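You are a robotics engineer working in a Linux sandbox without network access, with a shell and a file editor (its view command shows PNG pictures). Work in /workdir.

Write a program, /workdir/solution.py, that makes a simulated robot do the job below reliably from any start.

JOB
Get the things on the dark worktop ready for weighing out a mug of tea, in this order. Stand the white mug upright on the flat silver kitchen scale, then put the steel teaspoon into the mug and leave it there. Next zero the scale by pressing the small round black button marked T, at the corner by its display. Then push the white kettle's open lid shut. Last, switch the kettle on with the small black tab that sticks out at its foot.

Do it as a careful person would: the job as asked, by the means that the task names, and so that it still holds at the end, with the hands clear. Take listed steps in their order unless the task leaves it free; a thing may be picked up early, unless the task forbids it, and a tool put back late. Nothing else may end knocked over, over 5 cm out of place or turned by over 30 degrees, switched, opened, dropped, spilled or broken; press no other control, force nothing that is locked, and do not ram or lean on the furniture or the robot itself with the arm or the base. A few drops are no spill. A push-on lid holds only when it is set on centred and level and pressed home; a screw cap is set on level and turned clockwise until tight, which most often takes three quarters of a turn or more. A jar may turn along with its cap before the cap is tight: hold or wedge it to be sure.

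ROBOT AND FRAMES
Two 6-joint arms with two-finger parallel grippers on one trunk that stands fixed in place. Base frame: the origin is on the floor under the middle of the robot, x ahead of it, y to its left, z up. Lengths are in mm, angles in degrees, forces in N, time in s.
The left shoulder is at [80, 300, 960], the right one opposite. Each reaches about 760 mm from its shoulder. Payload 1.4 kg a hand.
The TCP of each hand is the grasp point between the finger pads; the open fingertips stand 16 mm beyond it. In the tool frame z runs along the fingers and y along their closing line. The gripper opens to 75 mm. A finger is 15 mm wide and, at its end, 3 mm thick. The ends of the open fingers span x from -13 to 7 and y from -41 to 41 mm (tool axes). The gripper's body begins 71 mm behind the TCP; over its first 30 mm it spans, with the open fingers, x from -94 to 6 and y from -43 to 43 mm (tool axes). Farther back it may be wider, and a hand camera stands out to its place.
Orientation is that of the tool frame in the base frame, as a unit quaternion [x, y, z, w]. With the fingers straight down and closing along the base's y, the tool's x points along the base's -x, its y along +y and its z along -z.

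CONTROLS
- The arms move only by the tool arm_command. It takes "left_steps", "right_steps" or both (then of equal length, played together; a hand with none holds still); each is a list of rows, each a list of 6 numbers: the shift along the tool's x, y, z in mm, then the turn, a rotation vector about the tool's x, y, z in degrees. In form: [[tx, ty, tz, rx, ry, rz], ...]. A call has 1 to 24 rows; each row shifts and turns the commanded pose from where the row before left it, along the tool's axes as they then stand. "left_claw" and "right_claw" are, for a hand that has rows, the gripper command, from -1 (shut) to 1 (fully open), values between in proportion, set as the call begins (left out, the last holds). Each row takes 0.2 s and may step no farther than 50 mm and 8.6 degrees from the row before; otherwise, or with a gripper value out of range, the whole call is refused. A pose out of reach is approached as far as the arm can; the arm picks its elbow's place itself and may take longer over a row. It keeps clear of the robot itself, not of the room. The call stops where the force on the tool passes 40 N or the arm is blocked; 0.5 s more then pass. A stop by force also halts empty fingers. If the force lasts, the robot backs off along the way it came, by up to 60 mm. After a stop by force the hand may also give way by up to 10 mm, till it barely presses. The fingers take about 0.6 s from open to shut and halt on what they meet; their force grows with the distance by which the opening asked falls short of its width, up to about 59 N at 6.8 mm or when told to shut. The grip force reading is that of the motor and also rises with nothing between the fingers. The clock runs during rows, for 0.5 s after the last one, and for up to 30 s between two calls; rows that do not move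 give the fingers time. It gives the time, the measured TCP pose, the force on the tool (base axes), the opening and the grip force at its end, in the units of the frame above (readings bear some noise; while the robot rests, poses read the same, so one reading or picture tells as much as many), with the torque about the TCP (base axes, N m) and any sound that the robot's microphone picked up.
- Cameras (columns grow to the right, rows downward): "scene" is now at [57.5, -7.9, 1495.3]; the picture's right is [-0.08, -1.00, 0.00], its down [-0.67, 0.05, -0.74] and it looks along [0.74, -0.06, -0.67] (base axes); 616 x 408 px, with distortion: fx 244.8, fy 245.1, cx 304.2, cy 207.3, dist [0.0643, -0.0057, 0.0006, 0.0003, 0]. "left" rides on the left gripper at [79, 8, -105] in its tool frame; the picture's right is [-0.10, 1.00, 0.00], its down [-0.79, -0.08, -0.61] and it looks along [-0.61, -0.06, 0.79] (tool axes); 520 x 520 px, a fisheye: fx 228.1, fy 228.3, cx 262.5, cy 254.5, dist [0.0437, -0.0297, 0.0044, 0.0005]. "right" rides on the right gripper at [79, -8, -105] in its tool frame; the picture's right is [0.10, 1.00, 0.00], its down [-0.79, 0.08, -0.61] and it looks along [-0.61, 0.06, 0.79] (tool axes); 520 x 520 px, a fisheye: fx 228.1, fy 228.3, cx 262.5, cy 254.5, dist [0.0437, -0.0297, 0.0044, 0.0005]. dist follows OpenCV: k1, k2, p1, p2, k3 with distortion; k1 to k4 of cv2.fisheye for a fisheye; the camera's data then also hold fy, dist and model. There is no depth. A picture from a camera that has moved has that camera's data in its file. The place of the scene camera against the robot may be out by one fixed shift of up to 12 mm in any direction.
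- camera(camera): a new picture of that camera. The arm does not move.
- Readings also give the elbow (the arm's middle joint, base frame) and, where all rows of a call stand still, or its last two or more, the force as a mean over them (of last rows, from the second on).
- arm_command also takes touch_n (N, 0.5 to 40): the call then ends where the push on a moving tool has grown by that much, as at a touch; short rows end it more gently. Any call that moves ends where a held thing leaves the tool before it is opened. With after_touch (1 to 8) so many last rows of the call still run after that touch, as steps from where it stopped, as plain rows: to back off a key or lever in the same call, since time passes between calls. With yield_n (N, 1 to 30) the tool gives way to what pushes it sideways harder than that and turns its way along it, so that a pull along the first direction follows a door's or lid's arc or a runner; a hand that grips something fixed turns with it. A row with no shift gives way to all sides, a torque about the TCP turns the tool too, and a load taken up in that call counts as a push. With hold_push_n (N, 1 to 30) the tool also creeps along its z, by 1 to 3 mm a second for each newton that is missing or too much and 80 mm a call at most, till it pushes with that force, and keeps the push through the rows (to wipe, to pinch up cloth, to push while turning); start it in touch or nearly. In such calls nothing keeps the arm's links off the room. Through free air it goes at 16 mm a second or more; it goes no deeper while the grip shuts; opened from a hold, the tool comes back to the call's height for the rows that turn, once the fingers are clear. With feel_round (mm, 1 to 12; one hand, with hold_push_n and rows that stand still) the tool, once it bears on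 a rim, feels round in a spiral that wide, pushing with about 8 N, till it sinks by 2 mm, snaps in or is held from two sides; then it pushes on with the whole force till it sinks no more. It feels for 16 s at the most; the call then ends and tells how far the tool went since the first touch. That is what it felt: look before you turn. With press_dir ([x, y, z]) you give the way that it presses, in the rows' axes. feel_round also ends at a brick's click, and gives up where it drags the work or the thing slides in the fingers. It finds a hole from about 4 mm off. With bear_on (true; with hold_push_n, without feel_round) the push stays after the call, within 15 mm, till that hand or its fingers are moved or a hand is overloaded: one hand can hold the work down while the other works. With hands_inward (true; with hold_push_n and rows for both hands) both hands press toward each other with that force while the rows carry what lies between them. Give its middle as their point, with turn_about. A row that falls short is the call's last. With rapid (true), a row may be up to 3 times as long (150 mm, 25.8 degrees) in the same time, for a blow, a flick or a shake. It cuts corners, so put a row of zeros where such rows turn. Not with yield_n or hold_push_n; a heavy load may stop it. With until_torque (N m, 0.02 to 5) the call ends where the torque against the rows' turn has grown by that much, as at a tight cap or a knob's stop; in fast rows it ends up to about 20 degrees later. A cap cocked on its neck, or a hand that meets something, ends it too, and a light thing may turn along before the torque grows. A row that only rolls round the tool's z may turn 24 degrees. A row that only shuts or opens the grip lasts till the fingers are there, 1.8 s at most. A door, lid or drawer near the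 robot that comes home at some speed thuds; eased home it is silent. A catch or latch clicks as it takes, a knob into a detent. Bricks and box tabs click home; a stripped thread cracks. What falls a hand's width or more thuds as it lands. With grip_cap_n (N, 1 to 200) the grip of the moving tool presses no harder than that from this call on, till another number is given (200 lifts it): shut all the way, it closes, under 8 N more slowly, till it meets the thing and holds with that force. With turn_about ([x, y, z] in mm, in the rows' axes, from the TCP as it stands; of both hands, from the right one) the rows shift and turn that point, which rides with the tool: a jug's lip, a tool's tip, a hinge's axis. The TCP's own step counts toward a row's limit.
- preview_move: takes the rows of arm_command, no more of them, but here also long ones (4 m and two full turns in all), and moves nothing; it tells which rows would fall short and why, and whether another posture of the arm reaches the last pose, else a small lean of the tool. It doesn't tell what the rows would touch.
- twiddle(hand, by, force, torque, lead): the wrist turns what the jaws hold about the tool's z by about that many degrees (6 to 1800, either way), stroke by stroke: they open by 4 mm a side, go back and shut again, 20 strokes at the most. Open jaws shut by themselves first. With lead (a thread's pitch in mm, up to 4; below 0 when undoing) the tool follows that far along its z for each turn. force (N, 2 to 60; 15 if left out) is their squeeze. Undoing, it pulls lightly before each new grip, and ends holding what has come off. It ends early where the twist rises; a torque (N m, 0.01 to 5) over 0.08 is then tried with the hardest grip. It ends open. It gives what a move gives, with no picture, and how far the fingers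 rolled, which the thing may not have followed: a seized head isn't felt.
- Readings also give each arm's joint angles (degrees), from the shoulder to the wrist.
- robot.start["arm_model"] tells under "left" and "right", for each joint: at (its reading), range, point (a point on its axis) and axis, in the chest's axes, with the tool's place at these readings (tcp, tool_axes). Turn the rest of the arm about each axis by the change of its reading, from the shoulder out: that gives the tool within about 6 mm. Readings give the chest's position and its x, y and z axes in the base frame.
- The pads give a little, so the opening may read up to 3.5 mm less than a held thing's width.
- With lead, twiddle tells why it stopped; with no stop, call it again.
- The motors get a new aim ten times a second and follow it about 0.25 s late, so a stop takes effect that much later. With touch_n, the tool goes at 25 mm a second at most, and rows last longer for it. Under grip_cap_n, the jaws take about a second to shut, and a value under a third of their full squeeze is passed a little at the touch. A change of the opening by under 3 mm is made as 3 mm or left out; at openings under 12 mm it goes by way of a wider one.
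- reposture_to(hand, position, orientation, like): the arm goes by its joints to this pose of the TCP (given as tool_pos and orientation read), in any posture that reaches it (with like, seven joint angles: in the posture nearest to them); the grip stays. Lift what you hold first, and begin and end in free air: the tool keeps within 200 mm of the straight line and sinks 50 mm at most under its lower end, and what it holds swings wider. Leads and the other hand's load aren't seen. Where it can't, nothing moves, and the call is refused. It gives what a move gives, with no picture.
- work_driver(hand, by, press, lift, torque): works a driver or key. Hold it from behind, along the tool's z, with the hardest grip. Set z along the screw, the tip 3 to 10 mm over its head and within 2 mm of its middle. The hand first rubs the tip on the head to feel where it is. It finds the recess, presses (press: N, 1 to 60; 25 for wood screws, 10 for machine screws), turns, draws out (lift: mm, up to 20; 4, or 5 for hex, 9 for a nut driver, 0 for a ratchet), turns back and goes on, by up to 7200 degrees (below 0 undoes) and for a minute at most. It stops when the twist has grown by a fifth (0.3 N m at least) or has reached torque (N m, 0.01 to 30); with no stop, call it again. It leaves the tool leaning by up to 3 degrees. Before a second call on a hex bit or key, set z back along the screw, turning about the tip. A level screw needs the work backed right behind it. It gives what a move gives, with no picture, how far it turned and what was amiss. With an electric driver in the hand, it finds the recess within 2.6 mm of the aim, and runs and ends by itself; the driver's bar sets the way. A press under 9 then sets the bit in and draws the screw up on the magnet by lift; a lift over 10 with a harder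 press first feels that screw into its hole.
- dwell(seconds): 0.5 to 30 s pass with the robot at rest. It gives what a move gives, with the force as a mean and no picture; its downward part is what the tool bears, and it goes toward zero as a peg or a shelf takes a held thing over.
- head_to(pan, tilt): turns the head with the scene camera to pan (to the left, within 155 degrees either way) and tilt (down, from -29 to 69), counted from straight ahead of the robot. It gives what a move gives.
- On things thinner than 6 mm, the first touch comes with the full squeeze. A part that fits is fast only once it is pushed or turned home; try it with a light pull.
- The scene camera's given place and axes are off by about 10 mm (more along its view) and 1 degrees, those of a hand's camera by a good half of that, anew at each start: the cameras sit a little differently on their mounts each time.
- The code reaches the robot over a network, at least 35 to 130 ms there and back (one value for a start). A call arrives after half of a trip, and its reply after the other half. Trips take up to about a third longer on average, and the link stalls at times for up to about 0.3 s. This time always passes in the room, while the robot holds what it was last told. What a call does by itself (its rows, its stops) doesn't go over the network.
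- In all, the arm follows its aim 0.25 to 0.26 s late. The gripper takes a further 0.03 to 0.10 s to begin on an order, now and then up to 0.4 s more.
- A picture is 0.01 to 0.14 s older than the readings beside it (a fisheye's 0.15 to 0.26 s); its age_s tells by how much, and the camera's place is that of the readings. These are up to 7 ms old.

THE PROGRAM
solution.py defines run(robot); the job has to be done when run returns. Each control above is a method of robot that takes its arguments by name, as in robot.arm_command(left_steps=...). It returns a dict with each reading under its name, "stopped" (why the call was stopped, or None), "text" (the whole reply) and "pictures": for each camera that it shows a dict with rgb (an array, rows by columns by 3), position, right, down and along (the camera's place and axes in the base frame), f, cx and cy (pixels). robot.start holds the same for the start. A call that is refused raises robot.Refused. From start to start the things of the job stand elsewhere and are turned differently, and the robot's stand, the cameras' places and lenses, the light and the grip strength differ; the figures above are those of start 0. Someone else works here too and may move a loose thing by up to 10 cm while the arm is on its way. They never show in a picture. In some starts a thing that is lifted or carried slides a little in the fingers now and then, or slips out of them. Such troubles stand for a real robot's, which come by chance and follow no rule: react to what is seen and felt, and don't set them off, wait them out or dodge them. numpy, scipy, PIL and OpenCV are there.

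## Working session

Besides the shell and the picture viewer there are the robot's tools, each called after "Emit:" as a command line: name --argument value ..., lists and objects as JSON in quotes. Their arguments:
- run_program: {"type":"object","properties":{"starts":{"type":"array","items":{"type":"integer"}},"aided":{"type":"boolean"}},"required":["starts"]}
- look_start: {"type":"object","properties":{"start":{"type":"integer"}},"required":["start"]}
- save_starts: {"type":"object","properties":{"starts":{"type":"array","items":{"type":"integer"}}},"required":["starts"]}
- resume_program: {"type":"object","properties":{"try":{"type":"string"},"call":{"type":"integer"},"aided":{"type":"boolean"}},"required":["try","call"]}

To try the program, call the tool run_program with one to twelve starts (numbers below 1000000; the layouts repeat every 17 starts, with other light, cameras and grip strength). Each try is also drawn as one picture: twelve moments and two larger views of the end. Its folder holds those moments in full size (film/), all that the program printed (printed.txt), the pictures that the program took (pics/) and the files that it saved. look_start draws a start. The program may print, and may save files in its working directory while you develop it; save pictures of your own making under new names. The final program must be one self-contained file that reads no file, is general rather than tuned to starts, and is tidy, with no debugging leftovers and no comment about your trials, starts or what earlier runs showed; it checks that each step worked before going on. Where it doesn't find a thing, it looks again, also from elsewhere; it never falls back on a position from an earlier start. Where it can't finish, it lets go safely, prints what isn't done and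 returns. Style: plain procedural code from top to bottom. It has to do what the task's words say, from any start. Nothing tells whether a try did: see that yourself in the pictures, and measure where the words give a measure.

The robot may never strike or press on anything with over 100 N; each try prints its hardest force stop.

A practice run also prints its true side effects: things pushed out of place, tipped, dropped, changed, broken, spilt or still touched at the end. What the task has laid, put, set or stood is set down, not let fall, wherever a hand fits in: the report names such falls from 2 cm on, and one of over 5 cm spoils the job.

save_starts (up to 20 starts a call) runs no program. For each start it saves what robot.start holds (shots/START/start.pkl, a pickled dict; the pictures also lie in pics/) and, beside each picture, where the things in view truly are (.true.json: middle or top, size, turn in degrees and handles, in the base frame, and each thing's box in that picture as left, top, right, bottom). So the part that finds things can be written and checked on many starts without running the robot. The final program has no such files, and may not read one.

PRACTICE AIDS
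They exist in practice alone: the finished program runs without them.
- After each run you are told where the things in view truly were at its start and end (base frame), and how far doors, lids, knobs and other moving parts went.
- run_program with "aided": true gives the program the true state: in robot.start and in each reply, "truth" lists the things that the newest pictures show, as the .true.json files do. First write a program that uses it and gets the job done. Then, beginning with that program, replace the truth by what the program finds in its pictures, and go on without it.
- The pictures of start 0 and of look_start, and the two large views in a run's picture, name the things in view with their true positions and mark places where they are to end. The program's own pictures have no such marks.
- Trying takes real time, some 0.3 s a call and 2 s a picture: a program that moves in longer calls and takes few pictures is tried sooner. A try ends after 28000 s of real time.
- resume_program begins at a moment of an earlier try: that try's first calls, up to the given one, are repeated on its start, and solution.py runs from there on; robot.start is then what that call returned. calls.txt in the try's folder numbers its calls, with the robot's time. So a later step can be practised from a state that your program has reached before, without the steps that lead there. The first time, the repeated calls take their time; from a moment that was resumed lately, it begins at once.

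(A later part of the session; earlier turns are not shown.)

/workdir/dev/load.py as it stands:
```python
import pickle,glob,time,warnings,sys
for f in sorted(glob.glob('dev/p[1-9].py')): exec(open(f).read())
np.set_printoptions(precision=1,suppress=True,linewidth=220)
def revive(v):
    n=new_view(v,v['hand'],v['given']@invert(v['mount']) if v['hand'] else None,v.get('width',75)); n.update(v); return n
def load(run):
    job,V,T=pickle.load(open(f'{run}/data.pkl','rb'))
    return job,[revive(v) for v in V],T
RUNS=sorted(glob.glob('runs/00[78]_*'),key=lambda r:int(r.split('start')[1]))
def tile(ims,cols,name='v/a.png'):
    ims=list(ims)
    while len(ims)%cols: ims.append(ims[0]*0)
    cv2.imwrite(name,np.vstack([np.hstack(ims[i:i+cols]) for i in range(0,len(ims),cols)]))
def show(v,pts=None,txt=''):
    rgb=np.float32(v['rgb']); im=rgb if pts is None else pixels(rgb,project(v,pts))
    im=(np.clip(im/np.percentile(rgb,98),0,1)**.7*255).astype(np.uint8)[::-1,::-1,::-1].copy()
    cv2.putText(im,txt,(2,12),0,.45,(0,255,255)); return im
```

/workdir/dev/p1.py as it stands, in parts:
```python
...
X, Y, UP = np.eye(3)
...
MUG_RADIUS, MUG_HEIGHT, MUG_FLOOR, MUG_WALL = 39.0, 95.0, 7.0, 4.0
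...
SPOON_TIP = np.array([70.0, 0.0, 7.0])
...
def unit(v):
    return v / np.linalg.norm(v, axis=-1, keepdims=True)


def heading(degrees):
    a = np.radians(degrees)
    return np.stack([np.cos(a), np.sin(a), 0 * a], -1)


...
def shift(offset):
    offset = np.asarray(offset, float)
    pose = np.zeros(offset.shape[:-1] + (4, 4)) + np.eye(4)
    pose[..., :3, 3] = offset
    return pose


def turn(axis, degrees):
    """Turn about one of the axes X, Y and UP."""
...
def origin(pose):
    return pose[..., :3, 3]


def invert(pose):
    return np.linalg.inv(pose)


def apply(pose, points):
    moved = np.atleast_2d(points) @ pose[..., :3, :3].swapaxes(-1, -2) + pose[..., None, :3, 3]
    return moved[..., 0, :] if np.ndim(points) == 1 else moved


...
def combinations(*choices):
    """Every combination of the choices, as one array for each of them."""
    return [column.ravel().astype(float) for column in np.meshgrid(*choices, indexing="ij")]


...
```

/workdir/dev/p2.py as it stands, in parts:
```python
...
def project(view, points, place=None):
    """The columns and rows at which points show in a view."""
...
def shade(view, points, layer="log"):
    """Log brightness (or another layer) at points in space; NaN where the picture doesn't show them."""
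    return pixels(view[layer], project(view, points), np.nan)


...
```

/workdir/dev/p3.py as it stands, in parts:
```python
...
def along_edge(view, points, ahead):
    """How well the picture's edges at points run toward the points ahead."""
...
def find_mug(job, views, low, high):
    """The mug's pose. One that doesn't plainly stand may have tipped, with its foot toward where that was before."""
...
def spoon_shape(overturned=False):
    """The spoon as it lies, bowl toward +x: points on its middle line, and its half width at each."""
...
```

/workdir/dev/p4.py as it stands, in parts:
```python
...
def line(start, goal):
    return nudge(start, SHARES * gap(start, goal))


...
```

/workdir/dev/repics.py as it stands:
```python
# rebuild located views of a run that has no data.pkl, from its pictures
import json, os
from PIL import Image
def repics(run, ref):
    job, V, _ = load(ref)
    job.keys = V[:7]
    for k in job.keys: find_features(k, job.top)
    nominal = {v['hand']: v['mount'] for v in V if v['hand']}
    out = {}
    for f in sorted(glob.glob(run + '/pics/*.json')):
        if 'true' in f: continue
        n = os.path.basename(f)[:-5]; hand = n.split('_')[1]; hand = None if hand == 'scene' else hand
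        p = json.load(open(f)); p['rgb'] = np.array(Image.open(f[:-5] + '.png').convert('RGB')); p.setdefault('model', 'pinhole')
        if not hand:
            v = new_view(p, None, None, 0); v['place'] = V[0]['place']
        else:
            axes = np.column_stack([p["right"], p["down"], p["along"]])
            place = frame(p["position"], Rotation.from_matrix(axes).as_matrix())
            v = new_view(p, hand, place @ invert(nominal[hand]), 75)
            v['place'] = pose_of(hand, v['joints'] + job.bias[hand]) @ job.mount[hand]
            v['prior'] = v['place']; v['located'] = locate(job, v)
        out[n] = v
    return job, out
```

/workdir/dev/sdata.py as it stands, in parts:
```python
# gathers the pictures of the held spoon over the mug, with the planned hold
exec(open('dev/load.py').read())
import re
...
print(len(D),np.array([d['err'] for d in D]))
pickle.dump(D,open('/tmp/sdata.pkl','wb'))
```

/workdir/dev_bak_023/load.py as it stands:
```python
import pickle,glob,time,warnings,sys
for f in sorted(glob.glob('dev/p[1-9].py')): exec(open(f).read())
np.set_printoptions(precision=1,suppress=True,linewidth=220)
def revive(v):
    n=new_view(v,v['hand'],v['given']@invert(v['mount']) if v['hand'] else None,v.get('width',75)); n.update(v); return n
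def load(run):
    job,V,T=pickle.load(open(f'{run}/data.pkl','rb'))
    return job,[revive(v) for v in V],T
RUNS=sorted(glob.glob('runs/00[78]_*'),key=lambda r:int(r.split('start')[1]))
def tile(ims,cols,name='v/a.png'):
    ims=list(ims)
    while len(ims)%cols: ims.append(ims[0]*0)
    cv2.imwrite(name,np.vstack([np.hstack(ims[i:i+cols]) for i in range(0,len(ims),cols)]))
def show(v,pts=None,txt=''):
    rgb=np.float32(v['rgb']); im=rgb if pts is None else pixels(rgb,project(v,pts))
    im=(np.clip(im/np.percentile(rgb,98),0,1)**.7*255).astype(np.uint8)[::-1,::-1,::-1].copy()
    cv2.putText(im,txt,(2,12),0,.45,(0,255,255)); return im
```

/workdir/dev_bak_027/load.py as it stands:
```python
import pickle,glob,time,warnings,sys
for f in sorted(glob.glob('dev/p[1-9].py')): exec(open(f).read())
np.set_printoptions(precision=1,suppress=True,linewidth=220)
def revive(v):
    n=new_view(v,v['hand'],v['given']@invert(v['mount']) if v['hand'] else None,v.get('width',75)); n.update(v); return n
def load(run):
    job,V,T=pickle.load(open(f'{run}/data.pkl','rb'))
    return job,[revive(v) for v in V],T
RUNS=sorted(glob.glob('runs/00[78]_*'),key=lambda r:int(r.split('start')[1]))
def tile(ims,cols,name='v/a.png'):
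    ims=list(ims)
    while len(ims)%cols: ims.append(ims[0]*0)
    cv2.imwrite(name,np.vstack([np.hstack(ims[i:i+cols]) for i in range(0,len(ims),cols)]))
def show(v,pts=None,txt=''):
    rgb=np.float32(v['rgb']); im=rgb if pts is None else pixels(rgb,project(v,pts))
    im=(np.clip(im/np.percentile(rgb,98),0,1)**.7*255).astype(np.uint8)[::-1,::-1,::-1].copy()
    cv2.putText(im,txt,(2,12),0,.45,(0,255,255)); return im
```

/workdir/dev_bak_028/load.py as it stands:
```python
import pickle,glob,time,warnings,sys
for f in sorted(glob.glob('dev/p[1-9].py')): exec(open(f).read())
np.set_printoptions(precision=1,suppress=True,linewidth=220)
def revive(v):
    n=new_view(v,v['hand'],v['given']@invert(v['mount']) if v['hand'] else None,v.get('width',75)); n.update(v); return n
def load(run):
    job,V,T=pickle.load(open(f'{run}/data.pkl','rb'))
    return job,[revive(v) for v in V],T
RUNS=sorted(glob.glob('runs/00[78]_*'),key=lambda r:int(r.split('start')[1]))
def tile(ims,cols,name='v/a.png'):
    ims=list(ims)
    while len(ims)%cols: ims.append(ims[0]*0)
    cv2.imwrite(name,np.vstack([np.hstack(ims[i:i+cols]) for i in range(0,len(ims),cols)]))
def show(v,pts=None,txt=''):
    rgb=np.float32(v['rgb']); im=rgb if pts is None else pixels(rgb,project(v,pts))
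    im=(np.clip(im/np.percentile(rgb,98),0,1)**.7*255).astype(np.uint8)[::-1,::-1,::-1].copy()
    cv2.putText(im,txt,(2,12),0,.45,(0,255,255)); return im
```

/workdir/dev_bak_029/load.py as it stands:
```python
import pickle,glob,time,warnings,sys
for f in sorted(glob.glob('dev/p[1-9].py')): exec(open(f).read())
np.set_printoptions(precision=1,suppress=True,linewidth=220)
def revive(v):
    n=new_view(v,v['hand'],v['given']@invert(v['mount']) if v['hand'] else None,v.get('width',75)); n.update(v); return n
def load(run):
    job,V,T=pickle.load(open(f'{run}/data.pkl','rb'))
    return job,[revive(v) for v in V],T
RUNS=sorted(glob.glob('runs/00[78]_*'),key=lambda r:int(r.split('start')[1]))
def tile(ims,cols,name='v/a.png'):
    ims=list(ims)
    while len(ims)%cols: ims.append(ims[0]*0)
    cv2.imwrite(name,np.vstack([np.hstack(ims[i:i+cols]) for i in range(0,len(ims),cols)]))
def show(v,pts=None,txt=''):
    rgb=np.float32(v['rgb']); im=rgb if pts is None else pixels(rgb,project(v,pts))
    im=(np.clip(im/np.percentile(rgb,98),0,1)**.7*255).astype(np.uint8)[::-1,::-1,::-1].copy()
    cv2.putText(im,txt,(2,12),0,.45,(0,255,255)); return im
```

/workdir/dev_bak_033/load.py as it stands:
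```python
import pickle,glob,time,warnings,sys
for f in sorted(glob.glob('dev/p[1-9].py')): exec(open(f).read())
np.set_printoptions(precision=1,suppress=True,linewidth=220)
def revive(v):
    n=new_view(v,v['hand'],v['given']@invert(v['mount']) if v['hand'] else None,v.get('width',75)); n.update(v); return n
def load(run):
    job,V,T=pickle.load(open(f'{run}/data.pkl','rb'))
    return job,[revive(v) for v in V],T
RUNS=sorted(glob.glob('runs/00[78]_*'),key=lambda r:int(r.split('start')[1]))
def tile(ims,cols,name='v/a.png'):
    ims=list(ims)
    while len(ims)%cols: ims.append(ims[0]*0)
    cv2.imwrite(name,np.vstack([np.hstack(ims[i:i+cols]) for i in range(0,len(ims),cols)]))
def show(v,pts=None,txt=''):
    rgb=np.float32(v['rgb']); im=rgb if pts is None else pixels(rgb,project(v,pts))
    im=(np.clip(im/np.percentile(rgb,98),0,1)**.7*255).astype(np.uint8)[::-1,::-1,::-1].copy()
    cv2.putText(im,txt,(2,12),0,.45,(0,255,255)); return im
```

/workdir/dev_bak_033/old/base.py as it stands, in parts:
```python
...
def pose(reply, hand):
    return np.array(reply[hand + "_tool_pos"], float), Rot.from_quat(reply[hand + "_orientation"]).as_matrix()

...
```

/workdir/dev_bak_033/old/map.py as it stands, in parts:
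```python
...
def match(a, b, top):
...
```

View /tmp/a.png

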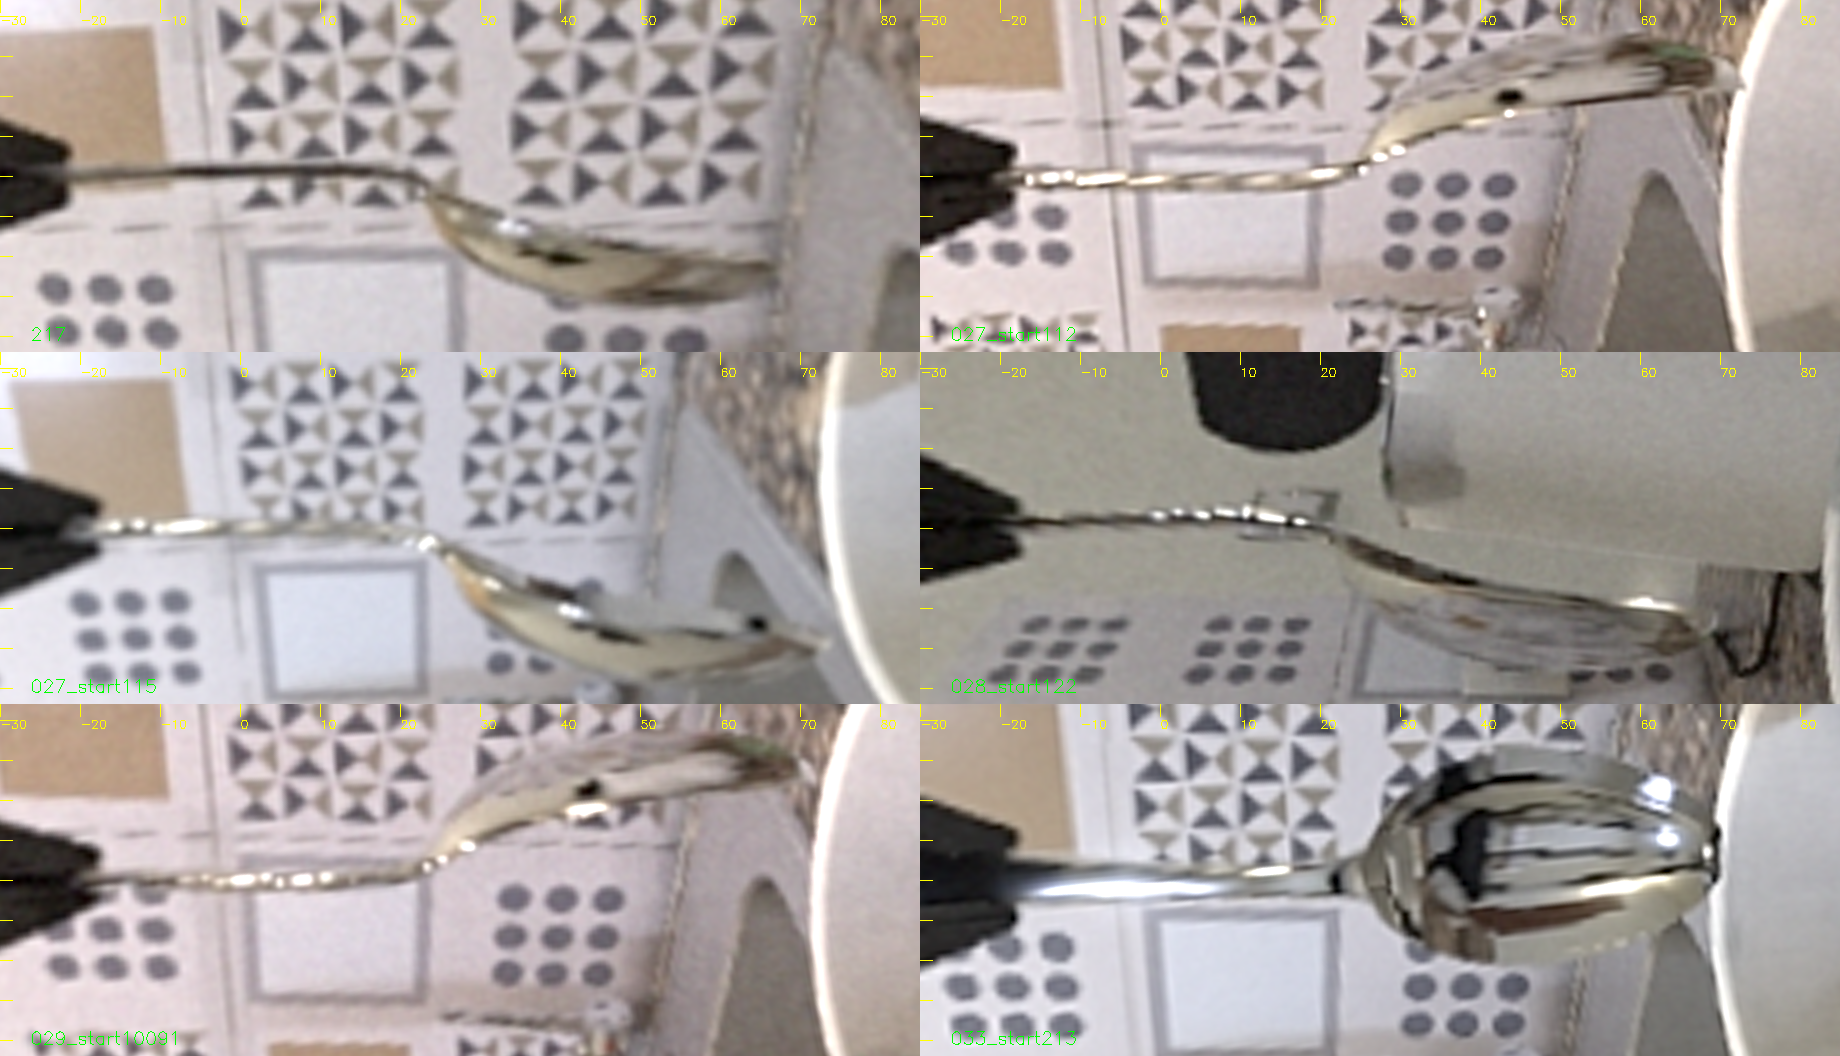

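```bash
cd /workdir; cp -r dev dev_bak_034; cat > /tmp/h.py <<'E'
def held_score(view, poses):
    """How well the outline of the spoon, whose bowl is a half ellipse in section, fits at each pose."""
    middle, half = (part[15:] for part in spoon_shape())
    across = unit(np.cross(X, apply(invert(poses), origin(view["place"]))[:, None] - middle))
    fits = []
    for side in (across, -across):
        edge = middle + half[:, 1:2] * unit(np.minimum(side, Y) * [0, 1, 0.55]) * [0, 1, 0.55]
        fits.append(along_edge(view, apply(poses, edge), apply(poses, edge + 0.3 * np.gradient(edge, axis=1))))
    return np.nan_to_num(fits).mean((0, 2))

def fit_held(view, held, width, top=8):
    spoon = invert(held)
    pinch = np.array([held[0,3]+4,0,0]); pinch[2]=np.interp(pinch[0],spoon_shape()[0][:,0],spoon_shape()[0][:,2])
    a = np.degrees(np.arctan2(spoon[2,0],spoon[0,0]))
    def poses(p):
        pitch,yaw,slide,roll,y,z=p.T
        return shift(np.column_stack([2+0*y,y,6+z]))@turn(Y,-(a-10+pitch))@turn(UP,yaw)@shift(slide[:,None]*X)@turn(X,180+roll)@turn(Y,10)@shift(-pinch)
    P=np.column_stack(combinations(np.arange(-30,41,5),np.arange(-12,12.1,.75),np.arange(-15,16,3),(0,180) if width>4 else (90,-90),0,0))
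    s=held_score(view,poses(P))
    ch=np.column_stack(combinations(*[(-1,0,1)]*5,0))*[3,.5,1.5,6,.5,0]
    out=[]
    for p in P[np.argsort(-s)[:top]]:
        for size in (1,1,1,.5):
            Q=p+size*ch; t=held_score(view,poses(Q))-PRI(Q); p=Q[t.argmax()]
        out.append((t.max(),p))
    sc,p=max(out,key=lambda e:e[0])
    return sc,p,poses(p[None])[0],out
PRI=lambda Q:0*Q[:,0]
E
cat > /tmp/t.py <<'E'
exec(open('dev/load.py').read()); exec(open('/tmp/h.py').read())
D=pickle.load(open('/tmp/sdata.pkl','rb')); job,W=pickle.load(open('/tmp/w217.pkl','rb'))
v=W['145_right']; v['width']=2.0
D=[dict(run='034_217',view=v,held=D[-1]['held'],mount=job.mount['right'])]+D[:-1]
ims=[]
for d in D:
    v=revive({k:x for k,x in d['view'].items() if k not in('log','blue','grain')}); v['place']=d['mount']
    t=time.time(); sc,p,pose,out=fit_held(v,d['held'],v['width']); t=time.time()-t
    e=apply(pose,SPOON_TIP)-apply(invert(d['held']),SPOON_TIP)
    print('%-16s w%.1f %.2f'%(d['run'],v['width'],sc),p,e,'%.1f'%t)
    rgb=np.float32(v['rgb']); im=(np.clip(rgb/np.percentile(rgb,98),0,1)**.8*255).astype(np.uint8)[...,::-1].copy()
    im=cv2.resize(im[45:265,200:330],None,fx=1.25,fy=1.25)
    m=spoon_shape()[0]
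    for q in project(v,apply(pose,np.array([[70,0,9],[24,0,12.5]]))):
        q=((q-[200,45])*1.25).astype(int); cv2.line(im,(q[0]-30,q[1]),(q[0]-6,q[1]),(0,0,255),1); cv2.circle(im,tuple(q),1,(0,0,255))
    cv2.putText(im,'%s %.2f'%(d['run'].replace('start',''),sc),(2,270),0,.4,(0,255,0)); ims.append(im)
tile(ims,12,'/tmp/a.png')
E
python3 /tmp/t.py
```

```text
034_217          w2.0 0.48 [ 37.5   1.   12.8 -84.   -1.5   0. ] [-11.8  16.2  43.9] 0.3
025_start106     w6.4 0.45 [ 20.    2.2   2.2 192.   -0.2   0. ] [-0.   6.9 -3.3] 0.3
025_start89      w1.7 0.21 [-21.5   6.2  -6.   87.   -0.5   0. ] [ -8.4  -6.3 -54.7] 0.3
025_start92      w2.0 0.49 [29.5 -1.2  3.8 90.   0.5  0. ] [ -9.8 -17.1  25.1] 0.3
027_start110     w6.9 0.42 [ 38.    3.2   9.8 189.   -0.5   0. ] [-3.9  7.9 30.5] 0.3
027_start111     w6.8 0.32 [31.5  2.8  9.   9.  -1.2  0. ] [-15.9   1.2  46. ] 0.3
027_start112     w2.1 0.35 [ 6.5 -0.5  3.8 87.   1.2  0. ] [  3.5 -15.5  -9.8] 0.3
027_start113     w6.5 0.39 [ 27.    2.    5.2 189.   -0.2   0. ] [1.3 5.6 9.3] 0.3
027_start114     w6.8 0.30 [ 15.5   4.8  12.  180.   -0.2   0. ] [12.6  8.5 -8.4] 0.3
027_start115     w2.2 0.28 [ 24.5   3.   14.2 -90.    0.5   0. ] [ 2.8 22.  23.9] 0.2
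027_start116     w6.4 0.37 [ 22.5  -1.5   1.5 165.    1.2   0. ] [-0.9 -5.5  0.9] 0.2
027_start117     w6.5 0.31 [26.5  0.2  9.  21.   0.2  0. ] [-9.5 -4.9 37.1] 0.2
027_start118     w1.7 0.50 [ 3.5 -0.2  9.8 90.   0.5  0. ] [  0.9 -16.  -16.7] 0.2
027_start119     w1.4 0.31 [ 15.5   1.8   1.5 -84.   -1.5   0. ] [-2.7 16.8  4.4] 0.3
027_start120     w6.7 0.38 [ 24.    1.    3.  195.   -0.2   0. ] [0.9 5.5 3.7] 0.3
027_start72      w6.7 0.29 [13.5 -6.  11.2  3.   0.8  0. ] [  3.7 -10.6  17.5] 0.3
028_start121     w1.8 0.32 [ 5.5 -0.2  5.2 93.   0.2  0. ] [  5.5 -16.  -12.9] 0.3
028_start122     w1.9 0.40 [ 10.5   0.2   2.2 -84.   -0.8   0. ] [-1.2 15.5 -2.5] 0.3
028_start123     w1.2 0.28 [ 8.   0.   4.5 90.   1.2  0. ] [  4.2 -14.2  -8.6] 0.2
028_start124     w6.4 0.43 [ 26.    0.5   0.  180.    0.8   0. ] [-2.5  1.5  5.1] 0.2
028_start125     w6.8 0.52 [ 20.    1.2   3.8 165.    0.2   0. ] [ 3.5 -1.8 -2.6] 0.2
028_start126     w1.9 0.31 [26.5 -1.8 12.  87.  -0.2  0. ] [ -0.5 -18.9  25.3] 0.6
028_start140     w1.8 0.29 [-30.    4.8  11.2  96.   -0.8   0. ] [  0.2  -7.3 -77. ] 0.6
028_start143     w1.8 0.26 [ 8.5  0.   3.8 96.   0.5  0. ] [  3.6 -14.9  -9.5] 0.3
028_start157     w2.0 0.27 [ 3.5  0.5  2.2 90.   0.5  0. ] [  3.1 -14.1 -16.5] 0.3
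028_start160     w1.9 0.47 [ 7.5 -0.2  6.  96.   1.5  0. ] [  2.4 -14.8 -10.9] 0.3
029_start1003    w1.9 0.29 [ -2.5   0.5   0.  -90.    0.2   0. ] [  1.   16.5 -26.5] 0.3
029_start10091   w1.8 0.29 [ 2.  -1.   0.8 87.   1.2  0. ] [  1.  -16.2 -16.5] 0.3
029_start11093   w7.2 0.36 [ 21.5  -1.2   2.2 183.    1.2   0. ] [ 1.4 -0.  -0.1] 0.4
029_start2007    w6.4 0.46 [ 20.5   5.2   2.2 174.   -1.2   0. ] [ 1.8  5.8 -2.9] 0.4
029_start4021    w6.8 0.45 [ 20.    0.2   1.5 180.    0.5   0. ] [ 1.3  0.9 -2.9] 0.3
029_start5037    w6.4 0.40 [40.   4.2 12.8  6.  -1.5  0. ] [-24.3   4.7  58. ] 0.3
029_start6043    w7.2 0.45 [ 22.    0.5   4.5 180.    0.2   0. ] [3.3 1.1 1.6] 0.3
029_start7051    w6.9 0.29 [22.  -1.8 13.5 -3.  -0.5  0. ] [-1.4 -3.  34.2] 0.3
029_start8069    w1.9 0.32 [ 36.5   3.8  15.8 -93.    0.    0. ] [-7.5 22.9 41.8] 0.2
029_start9071    w1.9 0.34 [31.5 -0.2  6.8 90.   0.8  0. ] [ -9.  -15.6  30.5] 0.3
033_start204     w1.4 0.36 [ 18.5  -0.5   5.2 -90.   -1.5   0. ] [ 0.1 13.5  9.8] 0.3
033_start205     w6.5 0.36 [ 25.    0.5   3.  192.   -0.5   0. ] [0.5 3.6 5.2] 0.3
033_start206     w1.8 0.31 [-2.   1.2  0.8 87.  -1.8  0. ] [  2.1 -15.5 -24.2] 0.3
033_start207     w6.3 0.33 [ 13.5   4.2  -2.2 180.   -0.5   0. ] [ -0.5   6.2 -15.9] 0.3
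033_start208     w2.0 0.23 [31.5 -4.8  6.8 90.   1.5  0. ] [-10.2 -22.2  29. ] 0.3
033_start209     w6.5 0.41 [ 23.5   3.    0.  177.   -0.5   0. ] [-1.4  3.5  1.1] 0.3
033_start210     w1.1 0.26 [41.5  4.2  6.8 87.  -0.8  0. ] [-19.6  -8.7  44.8] 0.3
033_start211     w2.0 0.26 [41.5 -0.8  9.8 81.  -0.2  0. ] [-19.4 -16.9  47.3] 0.3
033_start212     w7.0 0.41 [ 22.    0.8   2.2 174.    0.2   0. ] [ 1.2 -0.1  0.8] 0.3
033_start213     w6.8 0.30 [32.   1.5 10.5 15.   0.8  0. ] [-15.1  -0.6  47.2] 0.3
033_start214     w6.9 0.30 [ 6.  -0.8  3.  -3.   0.5  0. ] [0.7 0.1 5.3] 0.3
033_start215     w6.5 0.34 [ 41.5   3.    9.8 177.    0.    0. ] [-6.8  4.5 34.8] 0.3
```

View /tmp/a.png

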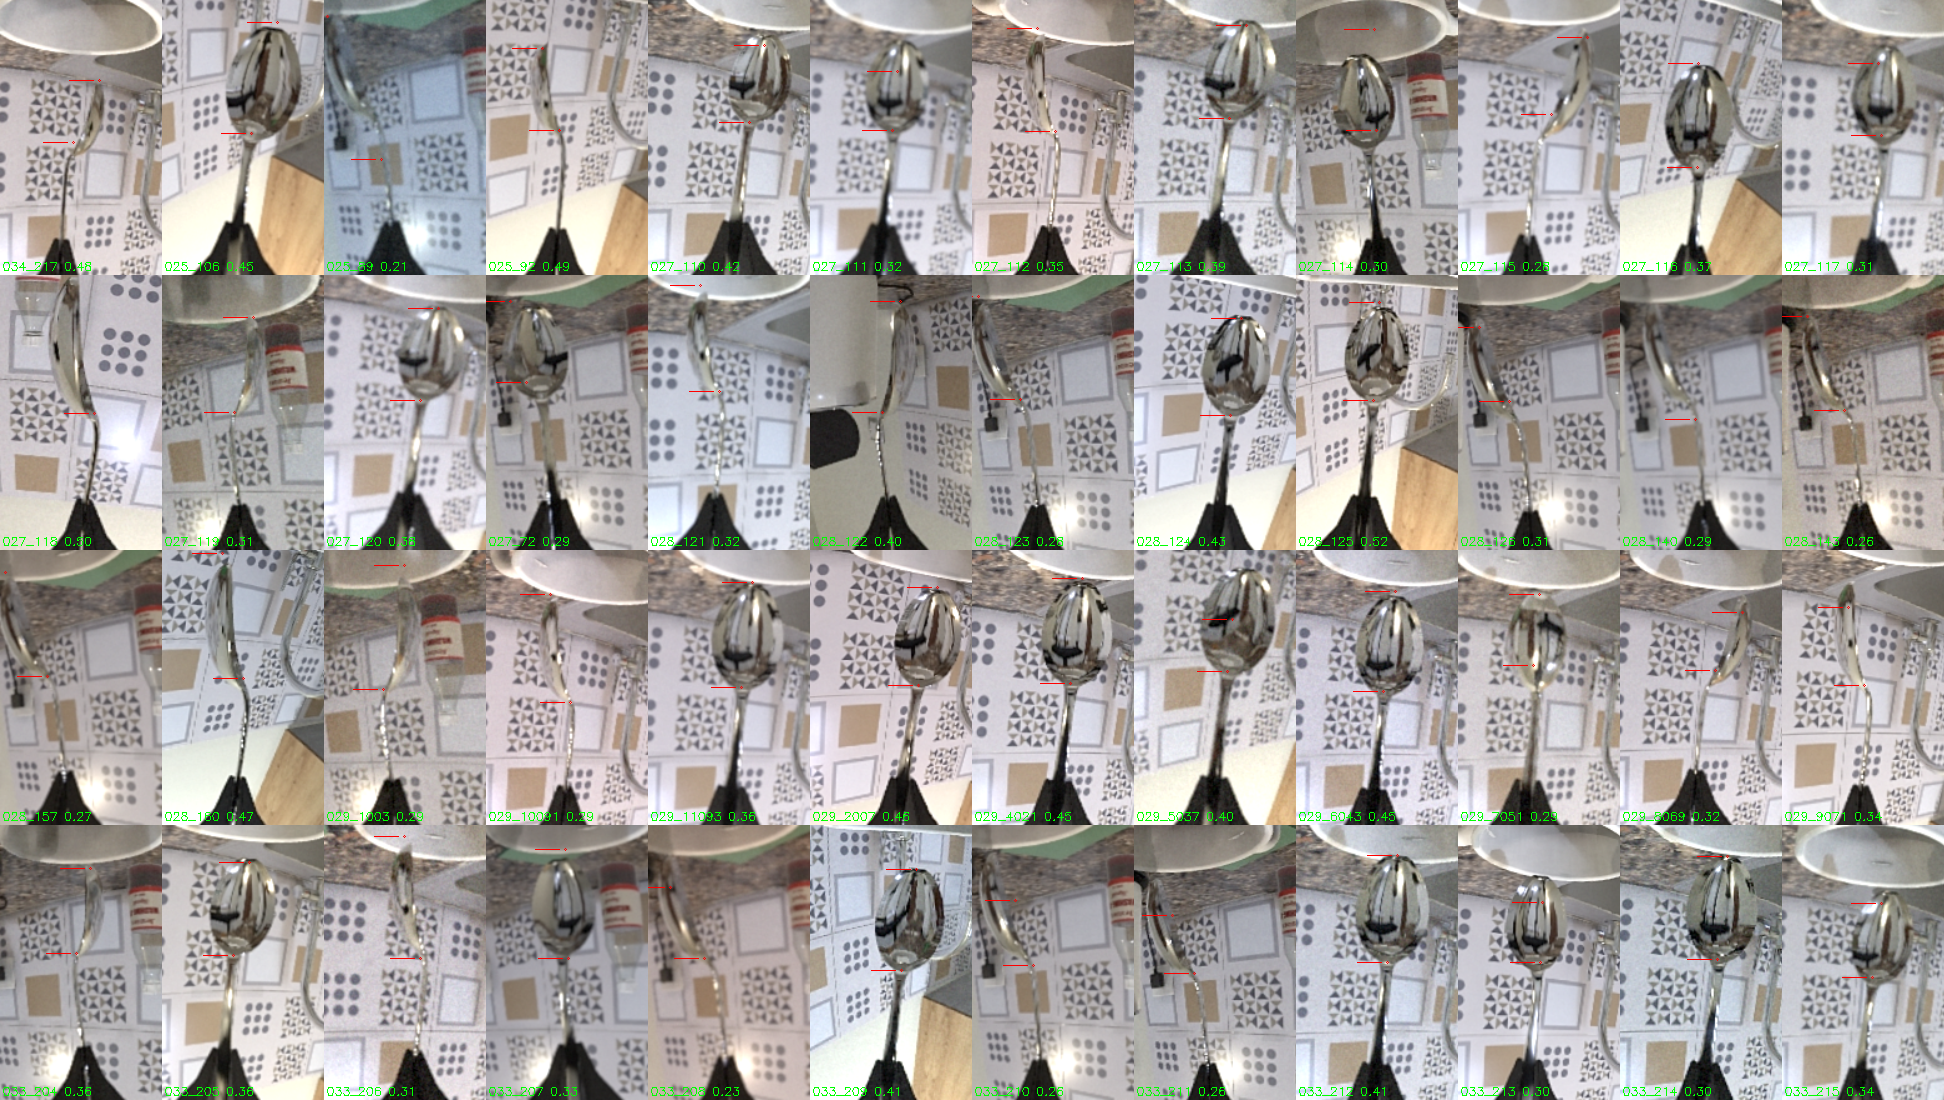

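```bash
cd /workdir; cat > solution.py <<'E'
import numpy as np
from scipy.spatial.transform import Rotation
def run(robot):
    r = robot.dwell(seconds=0.6)
    R = Rotation.from_quat(r["right_orientation"]).as_matrix(); p = np.array(r["right_tool_pos"])
    t = [t for t in robot.camera(camera="right")["truth"] if t["name"] == "teaspoon"][0]
    c, h = ((np.array(q) - p) @ R for q in (t["centre"], t["handles"][0]))
    print("w", r["right_width"], r["right_grasp_force"], "centre", c.round(1), "handle", h.round(1), "angle", np.degrees(np.arctan2(*(c - h)[[2, 0]])).round(), t)
E
grep -h -A3 " W0 " runs/033_*/log.txt | grep -E "EXERT 0.2" | grep -oE "w[0-9.]+ g[0-9]+" | tr '\n' ';'
```

```text
w6.2 g20;w6.2 g21;w1.4 g18;w6.5 g37;w1.8 g21;w6.5 g44;w6.2 g44;w6.7 g22;w2.0 g19;w6.2 g47;w6.2 g48;w6.3 g24;w1.1 g34;w6.2 g40;w1.6 g24;w0.0 g5;w2.0 g17;w7.0 g32;w7.0 g42;w7.0 g26;w6.9 g41;w6.5 g46;
```

Emit:
resume_program --try "034_start217" --call 114 --aided true

```text
start 217: the program ran to its end; ended at 258 s after 2 calls; force stops 0; side effects: teaspoon is still touched; picture: runs/037_start217/film.png
truly, at the start (base frame, mm): mug middle [546.0, -355.0, 957.0], turned -84.0 degrees; kitchen scale pan top [587.0, 42.0, 928.0], turned 180.0 degrees; teaspoon middle [451.0, -99.0, 917.0], turned 72.0 degrees; tea mug top [544.0, -337.0, 917.0], turned -84.0 degrees; kitchen scale tare button middle [532.0, 146.0, 929.0], slid to -0.0 (shut 0.0, open 2.0); kettle lid middle [713.0, -305.0, 1182.0], turned to 82.0 degrees (shut 0.0, open 82.0); kettle switch middle [615.0, -307.0, 948.0], turned to 0.0 degrees (shut 0.0, open 14.0); kitchen scale middle [587.0, 60.0, 919.0], turned 180.0 degrees; top sink counter drawer middle [669.0, -239.0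, 787.0], slid to 0.0 (shut 0.0, open 475.0); kettle base middle [712.0, -252.0, 921.0], turned -90.0 degrees; kettle middle [712.0, -283.0, 1024.0], turned -90.0 degrees; kitchen timer middle [700.0, -480.0, 927.0], turned -90.0 degrees; dial middle [700.0, -480.0, 958.0], turned to 0.0 degrees (shut 0.0, open 355.0); second sink counter drawer middle [669.0, -239.0, 641.0], slid to 0.0 (shut 0.0, open 475.0)
truly, at the end (base frame, mm): mug middle [572.0, 37.0, 975.0], turned -75.0 degrees; kitchen scale pan top [588.0, 42.0, 928.0], turned -180.0 degrees; teaspoon middle [446.0, -99.0, 940.0], turned 81.0 degrees; tea mug top [567.0, 54.0, 935.0], turned -75.0 degrees; kitchen scale tare button middle [533.0, 146.0, 929.0], slid to -0.0 (shut 0.0, open 2.0); kettle lid middle [713.0, -305.0, 1182.0], turned to 81.9 degrees (shut 0.0, open 82.0); kettle switch middle [615.0, -307.0, 948.0], turned to -0.0 degrees (shut 0.0, open 14.0); kitchen scale middle [588.0, 60.0, 919.0], turned -180.0 degrees; kettle base middle [712.0, -252.0, 921.0], turned -90.0 degrees; top sink counter drawer middle [669.0, -239.0, 787.0], slid to 0.0 (shut 0.0, open 475.0); kettle middle [712.0, -283.0, 1024.0], turned -90.0 degrees; scouring pad middle [807.0, -60.0, 914.0], its own corners [[734.0, -7.0, 914.0], [786.0, -148.0, 914.0], [880.0, -113.0, 914.0], [828.0, 28.0, 914.0]], 100% lying open; second sink counter drawer middle [669.0, -239.0, 641.0], slid to 0.0 (shut 0.0, open 475.0); dial middle [700.0, -480.0, 958.0], turned to 0.0 degrees (shut 0.0, open 355.0); kitchen timer middle [700.0, -480.0, 927.0], turned -90.0 degrees
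truly, parts that move: kitchen scale tare button slides from 0 (shut) to 2 (open) mm: -0 at the start, -0 to -0 on the way, -0 at the end; kettle lid turns from 0 (shut) to 82 (open) degrees: 82 at the start, 81.9 to 82 on the way, 81.9 at the end; kettle switch turns from 0 (shut) to 14 (open) degrees: 0 at the start, 0 to 0 on the way, -0 at the end; top sink counter drawer slides from 0 (shut) to 475 (open) mm: 0 at the start, 0 to 0 on the way, 0 at the end; dial turns from 0 (shut) to 355 (open) degrees: 0 at the start, 0 to 0 on the way, 0 at the end; second sink counter drawer slides from 0 (shut) to 475 (open) mm: 0 at the start, 0 to 0 on the way, 0 at the end
w 2.0 17.5 centre [23.4  0.9 26.6] handle [ 6.2 -1.2 17.2] angle 29.0 {'name': 'teaspoon', 'centre': [446.0, -99.0, 940.0], 'size': [140.0, 29.0, 14.0], 'yaw': 81.0, 'tilt': 90, 'foot_top_z': [910.0, 971.0], 'handles': [[444.0, -118.0, 945.0]]}
```

```bash
cd /workdir; cp final_034.py solution.py; cat > /tmp/h.py <<'E'
S=np.r_[np.linspace(-12,21,12),np.linspace(24,68,23),69.5]
HALF=np.interp(S,[-20,0,15,22,25,28,32,38,46,54,60,65,68,70],[3,2.5,2.3,2.5,4.5,8,11,13.5,14.3,13.3,11,7.8,4.7,0])[:,None]
MID=np.column_stack([S+25,0*S,np.interp(S,[-25,10,18,24,30,40,50,60,70],[0,0.3,-0.3,-2.3,-5,-8.5,-10.5,-12,-14])])
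TAU=float(sys.argv[1]) if len(sys.argv)>1 else .12
def held_edges(view,poses):
    across = unit(np.cross(X, apply(invert(poses), origin(view["place"]))[:, None] - MID))
    return [MID + HALF * unit(np.minimum(side, Y) * [0, 1, 0.5]) * [0, 1, 0.5] for side in (across,-across)]
def held_score(view, poses):
    total=0
    for edge in held_edges(view,poses):
        a,b=apply(poses, edge), apply(poses, edge + np.gradient(edge, axis=1))
        fit=np.nan_to_num(along_edge(view,a,b))
        total=total+((fit-TAU)*np.linalg.norm(project(view,a)-project(view,b),axis=-1)).sum(1)
    return total/300

def fit_held(view, held, width, top=12):
    spoon = invert(held)
    a = np.degrees(np.arctan2(spoon[2,0],spoon[0,0]))
    def poses(p):
        pitch,yaw,slide,roll,y,z=p.T
        return shift(np.column_stack([2+0*y,y,9+z]))@turn(Y,-(a-10+pitch))@turn(UP,yaw)@shift(slide[:,None]*X)@turn(X,180+roll)
    P=np.column_stack(combinations(np.arange(-15,41,4),np.arange(-9,9.1,.6),np.arange(-12,13,2),(0,180) if width>4 else (90,-90),(-1,0,1),0))
    s=held_score(view,poses(P))
    ch=np.column_stack(combinations(*[(-1,0,1)]*5,0))*[2,.5,1,5,.5,0]
    out=[]
    for p in P[np.argsort(-s)[:top]]:
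        for size in (1,1,1,.5):
            Q=p+size*ch; t=held_score(view,poses(Q)); p=Q[t.argmax()]
        out.append((t.max(),p))
    sc,p=max(out,key=lambda e:e[0])
    return sc,p,poses(p[None])[0],out
E
cat > /tmp/t.py <<'E'
exec(open('dev/load.py').read()); exec(open('/tmp/h.py').read())
D=pickle.load(open('/tmp/sdata.pkl','rb')); job,W=pickle.load(open('/tmp/w217.pkl','rb'))
v=W['145_right']; v['width']=2.0
D=[dict(run='034_217',view=v,held=D[-1]['held'],mount=job.mount['right'])]+D[:-1]
ims=[];rows=[]
for d in D:
    v=revive({k:x for k,x in d['view'].items() if k not in('log','blue','grain')}); v['place']=d['mount']
    sc,p,pose,out=fit_held(v,d['held'],v['width'])
    e=apply(pose,MID[-1])-apply(invert(d['held']),SPOON_TIP)
    rows.append((v['width']>4,'%-10s %.2f p%3.0f s%3.0f r%4.0f e%3.0f%4.0f%4.0f'%(d['run'].replace('start',''),sc,p[0],p[2],p[3],*e)))
    rgb=np.float32(v['rgb']); im=(np.clip(rgb/np.percentile(rgb,98),0,1)**.8*255).astype(np.uint8)[...,::-1].copy()
    im=cv2.resize(im[45:265,200:330],None,fx=1.25,fy=1.25)
    for q in project(v,apply(pose,MID[[-1,12]])):
        q=((q-[200,45])*1.25).astype(int); cv2.line(im,(q[0]-30,q[1]),(q[0]-6,q[1]),(0,0,255),1); cv2.circle(im,tuple(q),1,(0,0,255))
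    cv2.putText(im,'%s %.2f'%(d['run'].replace('start',''),sc),(2,270),0,.4,(0,255,0)); ims.append(im)
A=[r for f,r in rows if f];B=[r for f,r in rows if not f]
for i in range(max(len(A),len(B))): print(A[i] if i<len(A) else ' '*45,' | ',B[i] if i<len(B) else '')
tile(ims,12,'/tmp/a.png')
E
time python3 /tmp/t.py
```

```text
025_106    0.48 p 19 s -2 r 185 e -2   6  -0  |  034_217    0.25 p 29 s -1 r -95 e-12  12  25
027_110    0.29 p 25 s  5 r 190 e  2   6  12  |  025_89     0.12 p  6 s  0 r  95 e  1  -9 -11
027_111    0.26 p 20 s  2 r 170 e  2   0   3  |  025_92     0.31 p -1 s -1 r  92 e  1 -12 -22
027_113    0.35 p 20 s  2 r 185 e  2   5   1  |  027_112    0.19 p 11 s  0 r  88 e -0 -12  -0
027_114    0.21 p 19 s  3 r 180 e  3  -0  -0  |  027_115    0.14 p 25 s  6 r -95 e -3  17  24
027_116    0.31 p  6 s -0 r  10 e -0  -4   6  |  027_118    0.37 p  8 s  0 r  85 e -1 -14  -4
027_117    0.21 p 27 s  3 r 170 e -1  -3  13  |  027_119    0.16 p  0 s  0 r -90 e  2  13 -19
027_120    0.32 p  4 s  2 r -10 e  2   5   2  |  028_121    0.14 p  9 s  1 r  90 e  1 -15  -4
027_72     0.18 p-11 s -2 r  -5 e  1  -3 -23  |  028_122    0.28 p 26 s  0 r -82 e -4  12  26
028_124    0.43 p 20 s -2 r 172 e -1   2   0  |  028_123    0.16 p 11 s  4 r  92 e  3 -12  -1
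028_125    0.40 p 20 s  2 r 175 e  2  -1   2  |  028_126    0.16 p  6 s  3 r 100 e  4 -10 -11
029_11093  0.36 p 18 s  0 r 168 e  1  -0  -1  |  028_140    0.16 p 23 s  4 r  95 e -3 -13  18
029_2007   0.38 p 19 s  1 r 172 e  1   6  -1  |  028_143    0.17 p 11 s  5 r  95 e  4 -12  -1
029_4021   0.38 p 18 s -0 r 175 e -0   1  -2  |  028_157    0.13 p  8 s  2 r  95 e  2 -11  -7
029_5037   0.39 p 20 s -0 r 185 e -1   5   0  |  028_160    0.37 p  2 s  1 r  98 e -0 -11 -17
029_6043   0.38 p 19 s  2 r 182 e  1   1   1  |  029_1003   0.14 p  5 s -2 r -90 e -1  14 -11
029_7051   0.16 p 16 s  8 r   5 e -0  -2  24  |  029_10091  0.14 p -4 s -2 r  90 e -1 -13 -24
033_205    0.27 p  5 s  2 r -10 e  1   3   3  |  029_8069   0.18 p 18 s  2 r -82 e -3  17  13
033_207    0.19 p 22 s -0 r 175 e -1   3   4  |  029_9071   0.21 p  0 s -2 r  92 e -0 -12 -19
033_209    0.39 p 19 s -1 r 185 e -1   4  -1  |  033_204    0.18 p  8 s  2 r -90 e  3   9  -5
033_212    0.33 p 19 s  2 r 182 e  1  -0   1  |  033_206    0.15 p 14 s  9 r  85 e  7 -11   8
033_213    0.14 p 34 s  8 r 190 e -2  -7  28  |  033_208    0.10 p 34 s  5 r  95 e-12 -18  34
033_214    0.26 p  3 s  2 r   5 e  2   0   1  |  033_210    0.17 p 25 s  4 r  98 e -4 -12  20
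033_215    0.24 p 20 s  0 r 190 e -0   6   1  |  033_211    0.14 p -2 s  6 r  98 e  8  -9 -25
real	1m21.324s
user	1m14.767s
sys	0m7.140s
```

```bash
cd /workdir; cat > dev/cdata.py <<'E'
# gathers the view sets of the spoon-in-mug check, and sets with an empty mug
exec(open('dev/load.py').read()); exec(open('dev/repics.py').read())
import re
C=[]
for r in sorted(glob.glob('runs/02[3-9]_*')+glob.glob('runs/03[0-35]_*')):
    try: job,V,T=pickle.load(open(r+'/data.pkl','rb'))
    except Exception: continue
    L=open(r+'/log.txt').read().splitlines(); last=[]
    for k,l in enumerate(L):
        t=l.strip(); m=re.match(r'#\d+ LOOK (\d+)',t)
        if m: last.append(int(m.group(1)))
        if t.startswith('spoon_is_in_mug') or t.startswith('put_spoon_in_mug'):
            if last[-1]+1>=len(V) or 'state' not in V[0]: continue
            res=L[k+1].strip().split()[1] if t.startswith('spoon_is') else 'empty'
            C.append(dict(run=r[5:],views=[V[i] for i in last[-3:]],mug=V[last[-1]+1]['state']['mug'],res=res))
job,W=pickle.load(open('/tmp/w217.pkl','rb'))
for names in (('161','165','168'),('171','174','178')):
    views=[W[n+'_left'] for n in names]; job.mug=shift([567,54,job.top+18])@turn(UP,-75)
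    mug=find_mug(job,views,np.array([500,0]),np.array([620,110])); print(origin(mug))
    C.append(dict(run='034_start217',views=[{k:x for k,x in v.items() if k not in('log','blue','grain','grey','looks','rays')} for v in views],mug=mug,res='empty'))
import collections; print(collections.Counter(c['res'] for c in C), [c['run'] for c in C if c['res']=='False'])
pickle.dump(C,open('/tmp/cdata.pkl','wb'))
E
python3 dev/cdata.py; cat > /tmp/t.py <<'E'
exec(open('dev/load.py').read())
C=pickle.load(open('/tmp/cdata.pkl','rb'))
def cues(mug, views):
    yaw, reach, lean, askew = combinations(np.arange(0, 360, 3), (26, 29, 32, 35), (0.15, 0.3, 0.45, 0.6), np.linspace(-0.3, 0.3, 5))
    way = (UP + lean[:, None] * heading(yaw) + askew[:, None] * heading(yaw + 90))[:, None]
    rod = reach[:, None, None] * heading(yaw)[:, None] + way * np.linspace(-36, 36, 25)[:, None]
    points = origin(mug) + MUG_HEIGHT * UP + rod
    total, count = 0, 6
    for view in views:
        sight = origin(view["place"]) - points
        across = unit(np.cross(way, sight))
        inside = np.linalg.norm(rod - sight * rod[..., 2:] / sight[..., 2:], axis=-1) < MUG_RADIUS - MUG_WALL - 2
        on = np.array([shade(view, points + side * across) for side in (-1.5, 0, 1.5)])
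        beside = np.array([shade(view, points + side * across) for side in (-6, 6)])
        ridge = np.tanh(np.maximum(beside.min(0) - on.min(0), on.max(0) - beside.max(0)) / 0.2)
        edges = [along_edge(view, points + side * across, points + side * across + way) for side in (2.5, -2.5)]
        parts = np.array([inside, ~inside & (rod[..., 2] > 0)])
        total = total + (parts * np.nan_to_num([ridge, np.minimum(*edges) + np.mean(edges, 0)])).sum(-1)
        count = count + parts.sum(-1)
    s=(total / count); k=s.sum(0).argmax()
    return s[:,k],count[:,k]-6,points[k],(yaw[k],reach[k],lean[k],askew[k])
from multiprocessing import Pool
def f(c): return cues(c['mug'],[revive(v) for v in c['views']])
R=Pool(4).map(f,C); pickle.dump(R,open('/tmp/cres.pkl','wb'))
for res in ('True','False','empty'):
    I=sorted([i for i,c in enumerate(C) if c['res']==res],key=lambda i:R[i][0].sum()*(1 if res=='True' else -1))
    print(res,np.round(100*np.array([R[i][0].sum() for i in I])).astype(int))
    for i in I[:7]: print('  ',i,C[i]['run'],(100*R[i][0]).round(),R[i][1],np.array(R[i][3]))
ims=[]
for i in sorted([i for i,c in enumerate(C) if c['res']=='True'],key=lambda i:R[i][0].sum())[:5]+[len(C)-1]:
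    for v in C[i]['views']:
        rgb=np.float32(v['rgb']); im=(np.clip(rgb/np.percentile(rgb,98),0,1)**.8*255).astype(np.uint8)[...,::-1].copy()
        c=project(v,origin(C[i]['mug'])+95*UP).astype(int); im=cv2.resize(cv2.getRectSubPix(im,(150,150),(float(c[0]),float(c[1]))),None,fx=2,fy=2,interpolation=cv2.INTER_CUBIC)
        for q in project(v,R[i][2][::6]): cv2.circle(im,tuple(((q-c+75)*2).astype(int)),1,(0,0,255))
        ims.append(im[::-1,::-1])
tile(ims,6,'/tmp/a.png')
E
nproc; time python3 /tmp/t.py
```

```text
[558.   62.  923.4]
[558.   61.5 923.4]
Counter({'empty': 74, 'True': 65, 'False': 12}) ['026_start76', '026_start76', '026_start76', '026_start76', '026_start79', '026_start79', '026_start79', '026_start79', '026_start80', '026_start80', '026_start80', '026_start80']
2
True [ 49  50  54  55  55  55  56  57  57  58  58  58  58  59  59  60  62  63  64  66  66  70  72  72  72  74  75  75  76  76  77  78  79  79  79  80  81  81  82  83  86  86  86  86  88  88  88  90  90  90  90  91  93  93
  94  95  96  97  99 103 104 106 108 121 124]
   80 027_start120 [48.  2.] [17 24] [117.   32.    0.6   0. ]
   138 033_start211 [34. 15.] [28 36] [342.   32.    0.1  -0.1]
   7 023_start70 [44. 10.] [15 36] [42.  35.   0.1  0. ]
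   43 025_start92 [51.  4.] [13 23] [204.   35.    0.6   0. ]
   86 028_start122 [32. 22.] [17 34] [276.   29.    0.3   0.1]
   27 024_start80 [27. 28.] [25 36] [354.   32.    0.5   0. ]
   120 029_start8069 [38. 18.] [25 36] [ 9.  32.   0.1  0. ]
False [42 39 32 32 31 30 30 27 26 26 25 21]
   53 026_start79 [35.  7.] [28  8] [162.   35.    0.6   0.1]
   51 026_start79 [32.  8.] [26 10] [168.   35.    0.6   0. ]
   52 026_start79 [36. -4.] [19 22] [117.   32.    0.6   0.1]
   50 026_start79 [31.  1.] [13 23] [126.   35.    0.6  -0.1]
   45 026_start76 [31.  0.] [15 21] [126.   35.    0.5  -0.1]
   48 026_start76 [33. -3.] [21 15] [162.   35.    0.6   0.1]
   47 026_start76 [33. -3.] [14 22] [129.   35.    0.6  -0.3]
empty [55 54 51 46 45 43 43 43 42 41 40 39 39 38 38 37 37 36 36 36 36 36 35 35 34 33 33 32 32 31 31 31 31 30 30 30 30 30 29 29 29 29 29 29 28 28 27 27 27 27 27 26 26 26 26 26 26 26 26 26 26 25 25 24 24 24 24 23 23 23 22 22 21
 18]
   63 027_start112 [58. -3.] [13 31] [207.   29.    0.5  -0.1]
   129 033_start207 [59. -5.] [10 26] [204.   35.    0.6  -0.3]
   150 034_start217 [55. -4.] [27  9] [165.   35.    0.6   0.1]
   147 035_start217 [48. -2.] [13 23] [174.   35.    0.6  -0.1]
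   119 029_start8069 [48. -4.] [ 8 28] [180.   35.    0.5   0.1]
   117 029_start7051 [41.  2.] [14 30] [222.   32.    0.1   0. ]
   44 026_start76 [20. 22.] [13 26] [111.   32.    0.3   0.3]
real	1m4.113s
user	1m59.318s
sys	0m3.941s
```

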